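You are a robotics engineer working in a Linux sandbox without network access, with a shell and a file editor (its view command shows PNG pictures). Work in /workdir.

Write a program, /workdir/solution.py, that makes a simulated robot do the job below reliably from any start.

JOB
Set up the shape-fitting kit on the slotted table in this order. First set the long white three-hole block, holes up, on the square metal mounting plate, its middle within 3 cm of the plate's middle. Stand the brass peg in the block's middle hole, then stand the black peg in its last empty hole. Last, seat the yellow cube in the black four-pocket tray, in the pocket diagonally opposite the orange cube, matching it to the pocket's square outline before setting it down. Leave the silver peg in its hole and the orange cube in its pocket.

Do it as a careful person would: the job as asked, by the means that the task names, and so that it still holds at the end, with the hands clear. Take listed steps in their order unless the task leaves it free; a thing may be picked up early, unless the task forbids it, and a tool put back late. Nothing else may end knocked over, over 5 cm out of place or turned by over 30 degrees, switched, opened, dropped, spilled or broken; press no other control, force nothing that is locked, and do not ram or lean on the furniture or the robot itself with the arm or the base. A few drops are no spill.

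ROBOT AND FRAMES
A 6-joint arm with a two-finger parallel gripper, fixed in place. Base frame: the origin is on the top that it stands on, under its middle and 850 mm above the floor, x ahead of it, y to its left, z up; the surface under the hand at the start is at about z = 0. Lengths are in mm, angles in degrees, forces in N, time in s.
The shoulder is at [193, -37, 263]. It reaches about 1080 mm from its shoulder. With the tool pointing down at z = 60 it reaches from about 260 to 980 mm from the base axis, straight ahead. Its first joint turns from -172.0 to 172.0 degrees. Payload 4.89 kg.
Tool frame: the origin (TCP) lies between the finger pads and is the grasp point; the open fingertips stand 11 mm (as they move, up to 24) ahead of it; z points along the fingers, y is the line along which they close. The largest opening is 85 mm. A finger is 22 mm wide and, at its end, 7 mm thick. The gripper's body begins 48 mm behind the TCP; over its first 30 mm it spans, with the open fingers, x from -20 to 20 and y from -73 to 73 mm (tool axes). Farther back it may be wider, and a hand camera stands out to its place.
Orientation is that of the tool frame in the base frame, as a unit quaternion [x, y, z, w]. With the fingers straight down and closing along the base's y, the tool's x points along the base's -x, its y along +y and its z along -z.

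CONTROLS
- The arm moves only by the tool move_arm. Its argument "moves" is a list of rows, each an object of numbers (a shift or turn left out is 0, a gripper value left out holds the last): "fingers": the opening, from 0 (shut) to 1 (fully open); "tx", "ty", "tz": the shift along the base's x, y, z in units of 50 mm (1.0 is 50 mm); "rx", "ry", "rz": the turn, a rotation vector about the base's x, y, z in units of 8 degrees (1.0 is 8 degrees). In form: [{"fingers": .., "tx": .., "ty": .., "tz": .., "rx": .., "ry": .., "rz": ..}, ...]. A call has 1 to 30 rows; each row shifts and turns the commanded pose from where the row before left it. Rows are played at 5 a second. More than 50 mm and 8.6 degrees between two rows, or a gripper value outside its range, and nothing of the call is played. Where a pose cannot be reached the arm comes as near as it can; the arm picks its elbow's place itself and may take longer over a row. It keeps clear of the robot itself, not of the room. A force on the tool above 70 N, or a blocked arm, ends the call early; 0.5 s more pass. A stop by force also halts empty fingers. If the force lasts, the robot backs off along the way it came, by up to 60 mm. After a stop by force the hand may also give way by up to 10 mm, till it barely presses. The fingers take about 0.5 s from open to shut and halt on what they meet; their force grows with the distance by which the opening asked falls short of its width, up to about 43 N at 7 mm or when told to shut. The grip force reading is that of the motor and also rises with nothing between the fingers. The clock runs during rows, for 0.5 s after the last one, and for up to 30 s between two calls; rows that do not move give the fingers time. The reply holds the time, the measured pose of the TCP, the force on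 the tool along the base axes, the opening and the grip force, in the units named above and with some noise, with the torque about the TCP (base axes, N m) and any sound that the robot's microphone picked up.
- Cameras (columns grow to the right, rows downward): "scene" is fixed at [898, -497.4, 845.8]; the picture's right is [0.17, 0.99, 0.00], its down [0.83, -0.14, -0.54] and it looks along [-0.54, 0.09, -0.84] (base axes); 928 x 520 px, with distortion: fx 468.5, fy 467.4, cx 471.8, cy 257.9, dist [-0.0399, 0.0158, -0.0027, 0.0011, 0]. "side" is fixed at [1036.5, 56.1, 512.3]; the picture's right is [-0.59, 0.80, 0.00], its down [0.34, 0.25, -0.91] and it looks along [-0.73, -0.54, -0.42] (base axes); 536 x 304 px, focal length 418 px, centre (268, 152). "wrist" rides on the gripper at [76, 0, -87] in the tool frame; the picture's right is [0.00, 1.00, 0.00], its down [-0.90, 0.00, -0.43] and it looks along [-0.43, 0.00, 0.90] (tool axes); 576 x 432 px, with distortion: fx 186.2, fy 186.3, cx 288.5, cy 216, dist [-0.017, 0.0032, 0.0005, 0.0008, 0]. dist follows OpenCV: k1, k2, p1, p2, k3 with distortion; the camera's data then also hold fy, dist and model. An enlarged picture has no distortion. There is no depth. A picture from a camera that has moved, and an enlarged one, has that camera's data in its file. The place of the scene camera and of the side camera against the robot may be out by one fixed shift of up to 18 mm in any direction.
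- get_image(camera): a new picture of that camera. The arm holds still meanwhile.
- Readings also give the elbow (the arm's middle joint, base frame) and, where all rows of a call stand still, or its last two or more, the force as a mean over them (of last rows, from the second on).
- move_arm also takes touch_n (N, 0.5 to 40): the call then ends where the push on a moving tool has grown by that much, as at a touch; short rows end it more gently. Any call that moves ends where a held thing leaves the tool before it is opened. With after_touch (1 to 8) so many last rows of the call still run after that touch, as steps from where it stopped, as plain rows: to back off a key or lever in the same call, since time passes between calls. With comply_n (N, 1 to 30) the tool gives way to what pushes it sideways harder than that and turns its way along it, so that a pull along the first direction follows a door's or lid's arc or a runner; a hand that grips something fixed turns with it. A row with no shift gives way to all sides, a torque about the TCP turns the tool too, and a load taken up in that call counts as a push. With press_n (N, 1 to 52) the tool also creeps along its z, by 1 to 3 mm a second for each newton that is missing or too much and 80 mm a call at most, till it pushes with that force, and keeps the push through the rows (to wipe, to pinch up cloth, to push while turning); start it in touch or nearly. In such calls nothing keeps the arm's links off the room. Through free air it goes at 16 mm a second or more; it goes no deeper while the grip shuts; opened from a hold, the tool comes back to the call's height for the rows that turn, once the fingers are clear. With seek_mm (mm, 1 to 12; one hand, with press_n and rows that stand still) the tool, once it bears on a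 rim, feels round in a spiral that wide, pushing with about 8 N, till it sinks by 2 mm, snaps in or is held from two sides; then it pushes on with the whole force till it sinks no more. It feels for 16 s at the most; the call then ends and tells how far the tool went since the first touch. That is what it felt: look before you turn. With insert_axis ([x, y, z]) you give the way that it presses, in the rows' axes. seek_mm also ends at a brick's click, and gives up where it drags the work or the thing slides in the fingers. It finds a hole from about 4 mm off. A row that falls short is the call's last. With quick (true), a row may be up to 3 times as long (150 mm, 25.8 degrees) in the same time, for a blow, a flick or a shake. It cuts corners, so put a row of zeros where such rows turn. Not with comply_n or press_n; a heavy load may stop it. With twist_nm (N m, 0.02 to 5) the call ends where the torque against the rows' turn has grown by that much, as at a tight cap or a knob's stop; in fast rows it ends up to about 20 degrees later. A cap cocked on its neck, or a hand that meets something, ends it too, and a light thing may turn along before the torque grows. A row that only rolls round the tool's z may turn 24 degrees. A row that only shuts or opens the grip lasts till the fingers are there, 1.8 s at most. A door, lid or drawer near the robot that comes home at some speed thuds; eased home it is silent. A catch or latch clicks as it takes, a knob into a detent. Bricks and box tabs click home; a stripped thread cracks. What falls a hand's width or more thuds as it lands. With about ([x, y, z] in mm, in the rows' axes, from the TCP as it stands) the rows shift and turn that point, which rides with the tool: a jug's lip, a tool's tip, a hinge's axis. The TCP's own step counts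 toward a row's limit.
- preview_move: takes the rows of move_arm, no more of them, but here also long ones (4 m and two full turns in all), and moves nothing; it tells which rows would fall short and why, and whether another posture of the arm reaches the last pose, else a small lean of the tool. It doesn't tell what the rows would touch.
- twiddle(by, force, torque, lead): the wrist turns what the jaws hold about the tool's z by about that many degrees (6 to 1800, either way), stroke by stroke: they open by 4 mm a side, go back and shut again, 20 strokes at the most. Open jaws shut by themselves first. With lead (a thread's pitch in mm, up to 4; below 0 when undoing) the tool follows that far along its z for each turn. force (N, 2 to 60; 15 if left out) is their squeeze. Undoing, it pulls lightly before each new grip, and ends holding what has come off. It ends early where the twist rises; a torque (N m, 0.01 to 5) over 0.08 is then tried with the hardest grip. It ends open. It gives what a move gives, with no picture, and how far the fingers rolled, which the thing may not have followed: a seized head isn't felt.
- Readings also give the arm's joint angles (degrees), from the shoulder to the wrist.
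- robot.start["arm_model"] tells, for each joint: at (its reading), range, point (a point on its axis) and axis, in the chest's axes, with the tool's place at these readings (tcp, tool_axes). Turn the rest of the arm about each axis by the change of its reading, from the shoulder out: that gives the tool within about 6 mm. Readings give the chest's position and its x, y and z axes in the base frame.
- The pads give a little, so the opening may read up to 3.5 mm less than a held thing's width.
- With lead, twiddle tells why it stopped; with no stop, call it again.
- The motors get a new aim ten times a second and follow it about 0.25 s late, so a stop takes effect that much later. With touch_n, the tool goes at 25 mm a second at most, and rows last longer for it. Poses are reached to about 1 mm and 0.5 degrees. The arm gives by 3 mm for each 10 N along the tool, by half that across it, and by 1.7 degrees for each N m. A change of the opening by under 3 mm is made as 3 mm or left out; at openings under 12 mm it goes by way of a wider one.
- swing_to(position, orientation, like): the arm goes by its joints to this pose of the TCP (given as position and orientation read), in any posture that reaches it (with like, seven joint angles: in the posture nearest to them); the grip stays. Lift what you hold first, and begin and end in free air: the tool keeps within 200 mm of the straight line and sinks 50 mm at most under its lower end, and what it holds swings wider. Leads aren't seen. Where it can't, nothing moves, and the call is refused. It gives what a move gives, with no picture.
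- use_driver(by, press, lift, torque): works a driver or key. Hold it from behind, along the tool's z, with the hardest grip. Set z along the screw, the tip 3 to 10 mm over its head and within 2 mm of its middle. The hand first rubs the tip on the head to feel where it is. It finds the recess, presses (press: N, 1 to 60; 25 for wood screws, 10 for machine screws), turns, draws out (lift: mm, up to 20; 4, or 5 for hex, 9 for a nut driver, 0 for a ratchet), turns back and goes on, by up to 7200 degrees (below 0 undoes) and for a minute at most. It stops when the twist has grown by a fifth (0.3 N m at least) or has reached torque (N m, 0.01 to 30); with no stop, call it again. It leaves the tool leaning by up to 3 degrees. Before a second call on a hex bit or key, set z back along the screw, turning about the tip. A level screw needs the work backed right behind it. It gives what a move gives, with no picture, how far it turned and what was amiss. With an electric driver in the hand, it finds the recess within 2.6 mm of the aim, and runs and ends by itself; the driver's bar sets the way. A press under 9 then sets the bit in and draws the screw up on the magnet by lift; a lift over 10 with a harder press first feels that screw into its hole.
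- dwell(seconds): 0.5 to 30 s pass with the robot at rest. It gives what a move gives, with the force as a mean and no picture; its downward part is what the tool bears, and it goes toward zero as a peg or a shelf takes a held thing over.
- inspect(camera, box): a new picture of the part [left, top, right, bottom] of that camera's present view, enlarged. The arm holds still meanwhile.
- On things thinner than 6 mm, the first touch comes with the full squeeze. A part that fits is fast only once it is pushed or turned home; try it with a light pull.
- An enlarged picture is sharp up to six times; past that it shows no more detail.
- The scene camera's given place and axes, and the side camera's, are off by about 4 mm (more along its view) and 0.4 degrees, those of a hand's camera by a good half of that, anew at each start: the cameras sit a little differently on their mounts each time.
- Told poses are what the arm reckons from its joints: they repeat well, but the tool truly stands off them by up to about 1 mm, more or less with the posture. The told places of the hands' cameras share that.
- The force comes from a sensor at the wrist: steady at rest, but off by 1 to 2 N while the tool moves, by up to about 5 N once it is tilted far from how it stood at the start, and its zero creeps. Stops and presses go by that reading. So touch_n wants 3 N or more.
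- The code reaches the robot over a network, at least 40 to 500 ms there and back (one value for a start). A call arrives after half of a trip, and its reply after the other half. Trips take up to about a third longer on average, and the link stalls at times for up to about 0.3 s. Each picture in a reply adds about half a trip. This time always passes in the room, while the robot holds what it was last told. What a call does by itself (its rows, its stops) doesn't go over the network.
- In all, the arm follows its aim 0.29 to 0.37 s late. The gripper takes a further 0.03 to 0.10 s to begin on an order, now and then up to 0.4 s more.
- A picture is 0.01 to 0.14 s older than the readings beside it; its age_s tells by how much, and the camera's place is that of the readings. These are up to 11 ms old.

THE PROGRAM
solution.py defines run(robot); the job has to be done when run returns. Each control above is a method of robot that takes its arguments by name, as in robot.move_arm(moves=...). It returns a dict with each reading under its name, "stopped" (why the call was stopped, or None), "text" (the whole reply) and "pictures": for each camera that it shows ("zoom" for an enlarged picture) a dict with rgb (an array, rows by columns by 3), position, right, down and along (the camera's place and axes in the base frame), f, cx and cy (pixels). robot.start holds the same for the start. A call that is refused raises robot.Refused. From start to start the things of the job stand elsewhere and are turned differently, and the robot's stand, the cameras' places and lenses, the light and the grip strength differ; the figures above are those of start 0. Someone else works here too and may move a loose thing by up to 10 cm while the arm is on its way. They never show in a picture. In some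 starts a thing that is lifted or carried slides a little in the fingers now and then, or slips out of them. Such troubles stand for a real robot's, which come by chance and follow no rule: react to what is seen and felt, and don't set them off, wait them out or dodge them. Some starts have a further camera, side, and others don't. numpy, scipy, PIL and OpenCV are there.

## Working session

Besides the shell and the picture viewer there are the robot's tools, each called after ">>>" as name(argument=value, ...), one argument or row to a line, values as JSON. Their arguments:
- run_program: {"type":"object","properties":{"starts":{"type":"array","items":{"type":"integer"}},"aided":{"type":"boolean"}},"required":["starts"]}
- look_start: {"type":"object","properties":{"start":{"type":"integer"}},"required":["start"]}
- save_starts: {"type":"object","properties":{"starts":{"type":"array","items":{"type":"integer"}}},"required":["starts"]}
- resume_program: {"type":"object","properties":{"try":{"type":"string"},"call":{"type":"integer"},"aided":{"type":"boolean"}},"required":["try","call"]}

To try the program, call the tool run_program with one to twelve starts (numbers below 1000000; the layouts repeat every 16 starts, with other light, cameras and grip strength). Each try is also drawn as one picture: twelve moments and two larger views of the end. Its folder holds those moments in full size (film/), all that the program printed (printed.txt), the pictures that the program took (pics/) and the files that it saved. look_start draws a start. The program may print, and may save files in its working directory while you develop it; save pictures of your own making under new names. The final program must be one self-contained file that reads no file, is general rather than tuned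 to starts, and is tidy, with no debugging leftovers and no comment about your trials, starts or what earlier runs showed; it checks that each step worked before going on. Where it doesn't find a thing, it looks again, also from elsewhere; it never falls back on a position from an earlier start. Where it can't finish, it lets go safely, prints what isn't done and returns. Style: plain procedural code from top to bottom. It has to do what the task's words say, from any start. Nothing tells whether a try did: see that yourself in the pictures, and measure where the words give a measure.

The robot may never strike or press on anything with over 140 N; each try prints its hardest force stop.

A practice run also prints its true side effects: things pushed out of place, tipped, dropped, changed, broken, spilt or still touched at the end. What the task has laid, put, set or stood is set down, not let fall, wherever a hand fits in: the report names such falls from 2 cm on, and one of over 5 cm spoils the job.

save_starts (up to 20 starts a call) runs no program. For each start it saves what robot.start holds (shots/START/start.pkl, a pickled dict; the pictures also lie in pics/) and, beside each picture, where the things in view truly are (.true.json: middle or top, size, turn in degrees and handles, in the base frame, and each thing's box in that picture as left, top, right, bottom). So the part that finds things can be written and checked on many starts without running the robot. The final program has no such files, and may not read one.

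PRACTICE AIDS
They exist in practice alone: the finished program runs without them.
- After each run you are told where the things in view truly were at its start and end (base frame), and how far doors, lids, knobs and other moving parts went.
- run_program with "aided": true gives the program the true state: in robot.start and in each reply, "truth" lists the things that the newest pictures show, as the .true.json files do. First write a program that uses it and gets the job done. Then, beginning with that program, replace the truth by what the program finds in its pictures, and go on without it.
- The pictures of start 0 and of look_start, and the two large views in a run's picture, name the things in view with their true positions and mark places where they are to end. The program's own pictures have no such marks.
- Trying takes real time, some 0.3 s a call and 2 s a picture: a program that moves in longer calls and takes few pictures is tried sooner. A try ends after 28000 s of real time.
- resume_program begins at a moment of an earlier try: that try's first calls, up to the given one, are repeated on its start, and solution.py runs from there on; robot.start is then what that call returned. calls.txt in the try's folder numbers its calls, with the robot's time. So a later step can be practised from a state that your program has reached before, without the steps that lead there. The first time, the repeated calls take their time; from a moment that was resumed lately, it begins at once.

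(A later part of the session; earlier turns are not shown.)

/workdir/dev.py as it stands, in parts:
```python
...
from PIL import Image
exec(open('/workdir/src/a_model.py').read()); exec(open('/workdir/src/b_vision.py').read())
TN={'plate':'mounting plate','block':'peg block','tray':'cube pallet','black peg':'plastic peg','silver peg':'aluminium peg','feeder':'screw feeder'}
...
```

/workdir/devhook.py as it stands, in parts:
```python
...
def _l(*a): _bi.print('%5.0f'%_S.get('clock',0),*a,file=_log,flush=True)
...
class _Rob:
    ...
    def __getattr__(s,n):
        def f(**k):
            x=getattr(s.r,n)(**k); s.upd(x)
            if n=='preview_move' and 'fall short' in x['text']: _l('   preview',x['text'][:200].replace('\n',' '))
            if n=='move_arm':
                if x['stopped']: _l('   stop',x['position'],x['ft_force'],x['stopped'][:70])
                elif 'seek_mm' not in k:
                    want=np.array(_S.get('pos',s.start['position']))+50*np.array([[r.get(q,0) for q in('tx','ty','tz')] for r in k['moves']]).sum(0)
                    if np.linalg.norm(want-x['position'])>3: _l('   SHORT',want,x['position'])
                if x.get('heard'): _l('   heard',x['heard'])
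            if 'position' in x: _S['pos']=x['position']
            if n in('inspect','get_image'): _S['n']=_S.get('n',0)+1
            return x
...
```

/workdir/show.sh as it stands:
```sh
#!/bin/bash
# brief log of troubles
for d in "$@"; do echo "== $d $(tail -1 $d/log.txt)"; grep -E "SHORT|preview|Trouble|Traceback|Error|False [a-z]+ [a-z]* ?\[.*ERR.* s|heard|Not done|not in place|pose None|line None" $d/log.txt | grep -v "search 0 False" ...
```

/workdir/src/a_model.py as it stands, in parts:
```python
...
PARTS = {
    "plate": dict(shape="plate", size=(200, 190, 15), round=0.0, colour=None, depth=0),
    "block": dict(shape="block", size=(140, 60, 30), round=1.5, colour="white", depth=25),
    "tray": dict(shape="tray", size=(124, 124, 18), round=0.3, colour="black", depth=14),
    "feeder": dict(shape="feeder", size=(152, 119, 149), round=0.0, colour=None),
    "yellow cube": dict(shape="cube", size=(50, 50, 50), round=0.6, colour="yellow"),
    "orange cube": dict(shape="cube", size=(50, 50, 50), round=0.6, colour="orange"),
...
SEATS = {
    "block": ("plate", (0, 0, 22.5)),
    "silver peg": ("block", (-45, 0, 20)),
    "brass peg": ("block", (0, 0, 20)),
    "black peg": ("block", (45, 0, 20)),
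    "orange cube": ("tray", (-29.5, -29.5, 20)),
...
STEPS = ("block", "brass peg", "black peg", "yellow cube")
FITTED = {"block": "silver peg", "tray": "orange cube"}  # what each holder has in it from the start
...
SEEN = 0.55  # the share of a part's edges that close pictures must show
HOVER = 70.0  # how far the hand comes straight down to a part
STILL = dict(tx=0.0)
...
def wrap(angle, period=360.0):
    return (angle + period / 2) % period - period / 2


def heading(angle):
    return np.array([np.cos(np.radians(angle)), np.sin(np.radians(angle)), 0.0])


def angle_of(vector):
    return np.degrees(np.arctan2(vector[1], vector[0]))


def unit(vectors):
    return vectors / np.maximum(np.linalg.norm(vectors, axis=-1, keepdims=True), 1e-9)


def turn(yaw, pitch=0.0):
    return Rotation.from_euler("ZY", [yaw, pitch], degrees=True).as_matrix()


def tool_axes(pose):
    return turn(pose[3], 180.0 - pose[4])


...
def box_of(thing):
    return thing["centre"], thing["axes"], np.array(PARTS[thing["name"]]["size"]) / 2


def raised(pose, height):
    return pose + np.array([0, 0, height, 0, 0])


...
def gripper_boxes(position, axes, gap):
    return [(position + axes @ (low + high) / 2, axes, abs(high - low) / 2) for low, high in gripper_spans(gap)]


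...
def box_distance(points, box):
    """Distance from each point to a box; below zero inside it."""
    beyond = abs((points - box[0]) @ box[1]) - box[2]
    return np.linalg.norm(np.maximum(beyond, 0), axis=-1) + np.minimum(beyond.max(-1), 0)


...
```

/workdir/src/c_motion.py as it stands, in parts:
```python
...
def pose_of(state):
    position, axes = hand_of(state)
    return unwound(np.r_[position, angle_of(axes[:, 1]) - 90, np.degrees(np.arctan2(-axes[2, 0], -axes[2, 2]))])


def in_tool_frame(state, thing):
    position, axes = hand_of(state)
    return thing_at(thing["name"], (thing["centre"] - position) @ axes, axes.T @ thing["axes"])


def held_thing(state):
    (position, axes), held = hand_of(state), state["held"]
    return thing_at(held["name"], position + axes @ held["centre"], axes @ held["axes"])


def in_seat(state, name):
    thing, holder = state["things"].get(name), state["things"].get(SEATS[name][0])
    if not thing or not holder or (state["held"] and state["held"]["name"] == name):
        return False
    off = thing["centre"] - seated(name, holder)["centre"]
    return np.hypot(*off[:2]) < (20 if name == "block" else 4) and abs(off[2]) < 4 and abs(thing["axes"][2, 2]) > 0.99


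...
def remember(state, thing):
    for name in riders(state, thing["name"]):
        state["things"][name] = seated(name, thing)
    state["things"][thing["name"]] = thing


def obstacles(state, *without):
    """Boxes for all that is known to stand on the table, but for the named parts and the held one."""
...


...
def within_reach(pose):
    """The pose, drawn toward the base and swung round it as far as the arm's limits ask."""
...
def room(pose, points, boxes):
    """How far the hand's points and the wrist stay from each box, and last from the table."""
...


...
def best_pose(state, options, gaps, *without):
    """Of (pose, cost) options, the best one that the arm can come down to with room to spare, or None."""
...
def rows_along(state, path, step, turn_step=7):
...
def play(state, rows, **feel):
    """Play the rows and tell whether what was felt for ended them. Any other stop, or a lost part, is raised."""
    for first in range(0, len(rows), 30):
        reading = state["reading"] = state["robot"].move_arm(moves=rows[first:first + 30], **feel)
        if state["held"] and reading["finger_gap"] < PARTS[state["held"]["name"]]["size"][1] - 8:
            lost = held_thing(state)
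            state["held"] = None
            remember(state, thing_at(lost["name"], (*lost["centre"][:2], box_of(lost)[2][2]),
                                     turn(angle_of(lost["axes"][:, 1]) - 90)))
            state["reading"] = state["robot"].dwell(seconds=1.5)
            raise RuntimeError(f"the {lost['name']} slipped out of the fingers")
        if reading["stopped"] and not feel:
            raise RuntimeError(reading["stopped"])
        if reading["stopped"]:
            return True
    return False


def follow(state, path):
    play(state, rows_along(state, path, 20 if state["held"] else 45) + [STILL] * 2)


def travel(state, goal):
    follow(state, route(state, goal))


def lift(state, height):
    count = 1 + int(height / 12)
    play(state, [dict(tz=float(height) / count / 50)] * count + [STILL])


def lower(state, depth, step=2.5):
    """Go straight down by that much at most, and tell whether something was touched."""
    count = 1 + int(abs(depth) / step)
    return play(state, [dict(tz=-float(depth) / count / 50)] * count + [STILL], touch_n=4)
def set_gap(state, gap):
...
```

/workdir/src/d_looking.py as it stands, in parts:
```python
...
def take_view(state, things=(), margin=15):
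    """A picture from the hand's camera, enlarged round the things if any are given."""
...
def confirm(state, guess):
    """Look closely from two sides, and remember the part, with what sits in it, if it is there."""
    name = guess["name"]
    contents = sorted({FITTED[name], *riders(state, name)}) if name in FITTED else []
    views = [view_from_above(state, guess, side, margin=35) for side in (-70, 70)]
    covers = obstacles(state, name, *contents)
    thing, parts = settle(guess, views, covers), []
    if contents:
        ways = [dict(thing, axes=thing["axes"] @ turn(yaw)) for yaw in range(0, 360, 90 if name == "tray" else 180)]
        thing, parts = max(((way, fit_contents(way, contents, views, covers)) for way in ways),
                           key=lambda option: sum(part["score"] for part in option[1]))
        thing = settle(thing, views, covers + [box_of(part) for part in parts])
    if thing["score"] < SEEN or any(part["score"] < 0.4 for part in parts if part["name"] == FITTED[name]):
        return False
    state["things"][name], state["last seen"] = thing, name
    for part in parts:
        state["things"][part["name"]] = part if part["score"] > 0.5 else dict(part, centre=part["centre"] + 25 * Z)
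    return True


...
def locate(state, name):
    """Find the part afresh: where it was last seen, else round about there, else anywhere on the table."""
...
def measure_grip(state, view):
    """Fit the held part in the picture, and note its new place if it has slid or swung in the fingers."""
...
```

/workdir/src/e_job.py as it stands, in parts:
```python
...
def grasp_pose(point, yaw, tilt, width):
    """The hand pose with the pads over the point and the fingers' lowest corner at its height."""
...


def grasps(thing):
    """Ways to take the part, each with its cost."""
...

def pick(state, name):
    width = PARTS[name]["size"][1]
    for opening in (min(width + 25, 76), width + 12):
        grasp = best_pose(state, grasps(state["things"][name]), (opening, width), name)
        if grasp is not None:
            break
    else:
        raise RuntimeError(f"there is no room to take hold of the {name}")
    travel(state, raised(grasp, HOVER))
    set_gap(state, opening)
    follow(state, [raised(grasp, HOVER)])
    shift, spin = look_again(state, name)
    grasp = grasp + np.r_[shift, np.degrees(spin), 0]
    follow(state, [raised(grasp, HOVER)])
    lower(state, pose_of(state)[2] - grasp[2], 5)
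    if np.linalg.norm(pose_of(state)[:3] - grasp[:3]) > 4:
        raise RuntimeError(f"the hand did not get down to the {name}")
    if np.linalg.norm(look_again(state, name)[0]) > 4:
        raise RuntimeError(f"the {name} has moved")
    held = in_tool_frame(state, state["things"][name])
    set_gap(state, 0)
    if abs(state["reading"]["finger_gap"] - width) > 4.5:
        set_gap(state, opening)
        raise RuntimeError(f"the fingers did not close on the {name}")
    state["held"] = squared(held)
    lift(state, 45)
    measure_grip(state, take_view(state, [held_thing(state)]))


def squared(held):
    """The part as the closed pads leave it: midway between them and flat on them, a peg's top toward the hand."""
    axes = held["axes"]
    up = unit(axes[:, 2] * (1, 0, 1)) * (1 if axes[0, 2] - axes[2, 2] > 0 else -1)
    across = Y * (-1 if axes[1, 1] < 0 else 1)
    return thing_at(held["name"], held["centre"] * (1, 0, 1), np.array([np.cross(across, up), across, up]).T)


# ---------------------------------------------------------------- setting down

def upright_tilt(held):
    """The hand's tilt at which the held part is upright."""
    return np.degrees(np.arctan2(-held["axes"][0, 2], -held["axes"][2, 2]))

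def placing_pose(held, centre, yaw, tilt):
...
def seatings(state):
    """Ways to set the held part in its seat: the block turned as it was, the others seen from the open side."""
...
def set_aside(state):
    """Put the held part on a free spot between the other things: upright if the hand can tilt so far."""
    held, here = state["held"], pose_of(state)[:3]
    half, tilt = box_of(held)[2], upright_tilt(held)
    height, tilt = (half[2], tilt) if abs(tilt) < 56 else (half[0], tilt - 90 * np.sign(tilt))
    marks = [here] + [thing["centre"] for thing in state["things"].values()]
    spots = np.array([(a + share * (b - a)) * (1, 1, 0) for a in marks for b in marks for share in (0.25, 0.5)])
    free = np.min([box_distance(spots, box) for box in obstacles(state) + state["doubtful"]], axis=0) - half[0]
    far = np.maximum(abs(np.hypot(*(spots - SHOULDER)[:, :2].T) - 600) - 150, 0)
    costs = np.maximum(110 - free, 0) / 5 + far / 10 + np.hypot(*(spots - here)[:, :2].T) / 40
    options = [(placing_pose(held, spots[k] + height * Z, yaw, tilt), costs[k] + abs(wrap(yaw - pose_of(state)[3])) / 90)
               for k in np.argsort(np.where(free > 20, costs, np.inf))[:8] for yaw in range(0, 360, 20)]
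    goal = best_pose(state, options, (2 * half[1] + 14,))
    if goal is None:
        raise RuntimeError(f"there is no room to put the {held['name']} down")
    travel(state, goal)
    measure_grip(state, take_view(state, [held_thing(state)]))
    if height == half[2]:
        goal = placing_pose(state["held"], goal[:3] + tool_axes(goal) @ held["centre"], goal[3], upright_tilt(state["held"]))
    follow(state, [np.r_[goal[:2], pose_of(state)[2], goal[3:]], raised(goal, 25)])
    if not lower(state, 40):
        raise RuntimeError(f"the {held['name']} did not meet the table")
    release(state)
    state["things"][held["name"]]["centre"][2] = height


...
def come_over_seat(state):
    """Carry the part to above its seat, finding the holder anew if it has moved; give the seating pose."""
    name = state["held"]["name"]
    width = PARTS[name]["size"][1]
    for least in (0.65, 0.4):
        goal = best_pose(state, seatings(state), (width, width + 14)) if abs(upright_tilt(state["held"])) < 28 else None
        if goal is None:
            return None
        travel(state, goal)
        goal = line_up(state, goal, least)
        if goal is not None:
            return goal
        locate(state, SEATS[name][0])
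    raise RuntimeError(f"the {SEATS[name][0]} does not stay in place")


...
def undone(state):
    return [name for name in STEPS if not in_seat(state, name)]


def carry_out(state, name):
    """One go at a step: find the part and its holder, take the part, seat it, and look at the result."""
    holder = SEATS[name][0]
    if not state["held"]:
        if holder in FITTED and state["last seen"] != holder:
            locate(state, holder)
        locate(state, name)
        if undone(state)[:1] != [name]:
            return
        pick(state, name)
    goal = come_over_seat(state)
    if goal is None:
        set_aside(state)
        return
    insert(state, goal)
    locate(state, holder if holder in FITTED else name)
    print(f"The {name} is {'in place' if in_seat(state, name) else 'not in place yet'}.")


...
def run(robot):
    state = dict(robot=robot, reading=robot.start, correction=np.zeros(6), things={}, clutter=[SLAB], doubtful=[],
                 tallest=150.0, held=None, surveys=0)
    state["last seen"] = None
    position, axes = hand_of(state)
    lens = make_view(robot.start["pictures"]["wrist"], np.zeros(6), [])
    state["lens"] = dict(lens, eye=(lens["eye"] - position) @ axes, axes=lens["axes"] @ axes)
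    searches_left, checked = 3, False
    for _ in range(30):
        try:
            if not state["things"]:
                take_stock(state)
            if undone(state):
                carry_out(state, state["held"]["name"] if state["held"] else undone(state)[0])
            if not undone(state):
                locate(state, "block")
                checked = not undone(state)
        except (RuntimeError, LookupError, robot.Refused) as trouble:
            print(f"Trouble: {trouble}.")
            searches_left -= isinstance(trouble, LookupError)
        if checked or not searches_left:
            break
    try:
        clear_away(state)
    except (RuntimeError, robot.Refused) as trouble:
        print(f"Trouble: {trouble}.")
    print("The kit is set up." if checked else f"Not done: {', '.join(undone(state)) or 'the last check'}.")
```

```bash
cd /workdir && cp solution.py v2_dev.py && python - <<'EOF'
import re
def sub(f,a,b):
    s=open(f).read(); assert s.count(a)==1,(f,a,s.count(a)); open(f,'w').write(s.replace(a,b))
A,C,D,E='src/a_model.py','src/c_motion.py','src/d_looking.py','src/e_job.py'
sub(A,'''    "feeder": dict(shape="feeder", size=(152, 119, 149), round=0.0, colour=None),
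''','''    "feeder": dict(shape="feeder", size=(136, 103, 149), round=0.0, colour=None),  # the opening in its top
''')
sub(E,'(1 if axes[0, 2] - axes[2, 2] > 0 else -1)','(1 if axes[2, 2] < 0 else -1)')
sub(D,'''    if thing["score"] < SEEN or any(part["score"] < 0.4 for part in parts if part["name"] == FITTED[name]):
        return False
    state["things"][name], state["last seen"] = thing, name
''','''    scores = [thing["score"]] + [part["score"] for part in parts if part["name"] == FITTED[name]]
    if min(scores) < 0.4 or np.mean(scores) < SEEN:
        return False
    state["things"][name], state["latest"] = thing, name
''')
sub(E,'''def pick(state, name):
    width = PARTS[name]["size"][1]
    for opening in (min(width + 25, 76), width + 12):
        grasp = best_pose(state, grasps(state["things"][name]), (opening, width), name)
        if grasp is not None:
            break
    else:
        raise RuntimeError(f"there is no room to take hold of the {name}")
    travel(state, raised(grasp, HOVER))
''','''def take_hold(state, name, options, width):
    """Come down on the part in the best of these ways, and shut the fingers on it. Tell whether there was room."""
    for opening in (min(width + 25, 76), width + 12):
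        grasp = best_pose(state, options, (opening, width), name)
        if grasp is not None:
            break
    else:
        return False
    travel(state, raised(grasp, HOVER))
''')
sub(E,'''    if np.linalg.norm(pose_of(state)[:3] - grasp[:3]) > 4:
        raise RuntimeError(f"the hand did not get down to the {name}")
''','''    if np.linalg.norm(pose_of(state)[:3] - grasp[:3]) > 4:
        state["doubtful"] += gripper_boxes(grasp[:3], tool_axes(grasp), opening)[:2]
        raise RuntimeError(f"the hand did not get down to the {name}")
''')
sub(E,'''    held = in_tool_frame(state, state["things"][name])
    set_gap(state, 0)
''','''    set_gap(state, 0)
''')
sub(E,'''    state["held"] = squared(held)
    lift(state, 45)
    measure_grip(state, take_view(state, [held_thing(state)]))

''','''    return True


def draw_clear(state, name):
    """Take a peg that lies along something by its two ends, and slide it out into the open."""
    peg, boxes = state["things"][name], obstacles(state, name)
    across = unit(np.cross(peg["axes"][:, 2], Z))
    out = max((across, -across), key=lambda way: sum(min(box_distance(peg["centre"] + 25 * way, box), 40)
                                                     for box in boxes))
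    options = [(grasp_pose(peg["centre"] + 5 * out - 7 * Z, angle_of(out) + flip, tilt, 60), abs(tilt) / 5)
               for flip in (0, 180) for tilt in (0, -20, 20, -35, 35)]
    if abs(peg["axes"][2, 2]) > 0.3 or not take_hold(state, name, options, 60):
        return False
    play(state, rows_along(state, [pose_of(state) + np.r_[25 * out + Z, 0, 0]], 3) + [STILL], touch_n=6)
    set_gap(state, 76)
    lift(state, HOVER)
    remember(state, dict(peg, centre=peg["centre"] + 25 * out))
    return True

''')
sub(E,'''

# ---------------------------------------------------------------- setting down
''','''

def pick(state, name):
    """Lift the part and see how it sits in the fingers; where they have no room, make some instead."""
    state["done"].discard(name)
    if take_hold(state, name, grasps(state["things"][name]), PARTS[name]["size"][1]):
        state["held"] = squared(in_tool_frame(state, state["things"][name]))
        lift(state, 45)
        measure_grip(state, take_view(state, [held_thing(state)]))
    elif PARTS[name]["shape"] != "peg" or not draw_clear(state, name):
        raise LookupError(f"no way was found to take hold of the {name}")


# ---------------------------------------------------------------- setting down
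''')
sub(E,'''    return [name for name in STEPS if not in_seat(state, name)]
''','''    """The steps to do: a part counts once the hand has set it down and it has been seen in its seat."""
    return [name for name in STEPS if name not in state["done"] or not in_seat(state, name)]
''')
sub(E,'''        if holder in FITTED and state["last seen"] != holder:
            locate(state, holder)
        locate(state, name)
        if undone(state)[:1] != [name]:
            return
        pick(state, name)
    goal''','''        if holder in FITTED and state["latest"] != holder:
            locate(state, holder)
        locate(state, name)
        if undone(state)[0] == name:
            pick(state, name)
    if not state["held"]:
        return
    goal''')
sub(E,'''    locate(state, holder if holder in FITTED else name)
''','''    locate(state, holder if holder in FITTED else name)
    state["done"].add(name)
''')
sub(E,'''                 tallest=150.0, held=None, surveys=0)
    state["last seen"] = None
''','''                 tallest=150.0, held=None, latest=None, done=set(), surveys=0)
''')
sub(E,'''    options = [(placing_pose(held, spots[k] + height * Z, yaw, tilt), costs[k] + abs(wrap(yaw - pose_of(state)[3])) / 90)
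               for k in''','''    options = [(placing_pose(held, spots[k] + height * Z, yaw, tilt), costs[k] + abs(wrap(yaw - here[3])) / 90)
               for k in''')
sub(E,'''    held, here = state["held"], pose_of(state)[:3]
''','''    held, here = state["held"], pose_of(state)
''')
sub(E,'marks = [here] +','marks = [here[:3]] +')
sub(E,'np.hypot(*(spots - here)[:, :2].T) / 40','np.hypot(*(spots - here[:3])[:, :2].T) / 40')
sub(E,'''        goal = placing_pose(state["held"], goal[:3] + tool_axes(goal) @ held["centre"], goal[3], upright_tilt(state["held"]))
''','''        spot = goal[:3] + tool_axes(goal) @ held["centre"]
        goal = placing_pose(state["held"], spot, goal[3], upright_tilt(state["held"]))
''')
sub(E,'''        goal = best_pose(state, seatings(state), (width, width + 14)) if abs(upright_tilt(state["held"])) < 28 else None
        if goal is None:
''','''        goal = best_pose(state, seatings(state), (width, width + 14))
        if goal is None or abs(upright_tilt(state["held"])) > 28:
''')
sub(E,'''    """Carry the part to above its seat, finding the holder anew if it has moved; give the seating pose."""''',
'''    """Carry the part to above its seat, finding the holder anew if it has moved.

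    Gives the seating pose, or None if the part cannot be seated as it is held.
    """''')
EOF
cat >> devhook.py <<'EOF'

# ---- practice scenarios, by start number // 1000 (aided practice only)
import os as _os, re as _re
_start=int((_re.findall(r'start(\d+)',_os.getcwd()) or [0])[0]); _sc=_start//1000; _rng=np.random.default_rng(_start); _did=set()
def _once(k):
    if k in _did: return False
    _did.add(k); return True
def _fool(s,n):
    t=s['things'][n]; d=_rng.uniform(15,100)*heading(_rng.uniform(0,360)); _l('@@ belief moved',n,d)
    remember(s,dict(t,centre=t['centre']+d,axes=turn(_rng.uniform(-20,20))@t['axes']))
def _drop(s):
    _l('@@ drop at',pose_of(s)); s['robot'].move_arm(moves=[dict(fingers=min(1,(s['reading']['finger_gap']+16)/85))]*5)
    held=s['held']; s['held']=None; lift(s,40); s['held']=dict(held,centre=held['centre']+np.array([0,0,40.])); play(s,[dict(fingers=0)]*3)
_pick,_cos=pick,come_over_seat
def pick(s,n):
    if _sc==1 and _once('p'+n): _fool(s,n)
    if _sc==3 and 'peg' in n and _once('p'+n):
        t=s['things'][n]; o=[(grasp_pose(t['centre']+12*Z,y,-45,20),0) for y in range(0,360,15)]
        take_hold(s,n,o,20); s['held']=squared(in_tool_frame(s,s['things'][n])); lift(s,45); measure_grip(s,take_view(s,[held_thing(s)]))
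        H=s['things']['plate' if n=='brass peg' else 'block']; h=box_of(H)[2]; o=[]
        for k,sg in [(1,1),(1,-1)]+[(0,1),(0,-1)]*(n=='brass peg'):
            c=H['centre']+H['axes'][:,k]*sg*(h[k]+12.5)+(h[2]+12)*Z
            o+=[(placing_pose(s['held'],c,angle_of(H['axes'][:,1-k])+f,45),0) for f in(0,180)]
        g=best_pose(s,o,(20,30)); travel(s,g); follow(s,[raised(g,20),g]); _drop(s)
    _pick(s,n)
def come_over_seat(s):
    n=s['held']['name']
    if _sc==1 and n in('brass peg','yellow cube') and _once('c'+n): _fool(s,SEATS[n][0])
    if _sc==2 and _once('c'+n):
        g=best_pose(s,seatings(s),(20,34)); g=g+np.r_[_rng.uniform(0,90 if n!='block' else 130)*heading(_rng.uniform(0,360)),0,0]
        travel(s,within_reach(g)); _drop(s)
    return _cos(s)
EOF
sed -i "s/_l('   SHORT',want,x\['position'\])/_l('   SHORT',want,x['position'],x['text'][:300].replace('\\\\n',' '))/" devhook.py; sed -i 's/pose None|line None/pose None|line None|@@/' show.sh; ./build.sh; awk 'length>120{print FILENAME": "FNR}' src/*.py
```

```text
1201 solution.py
```

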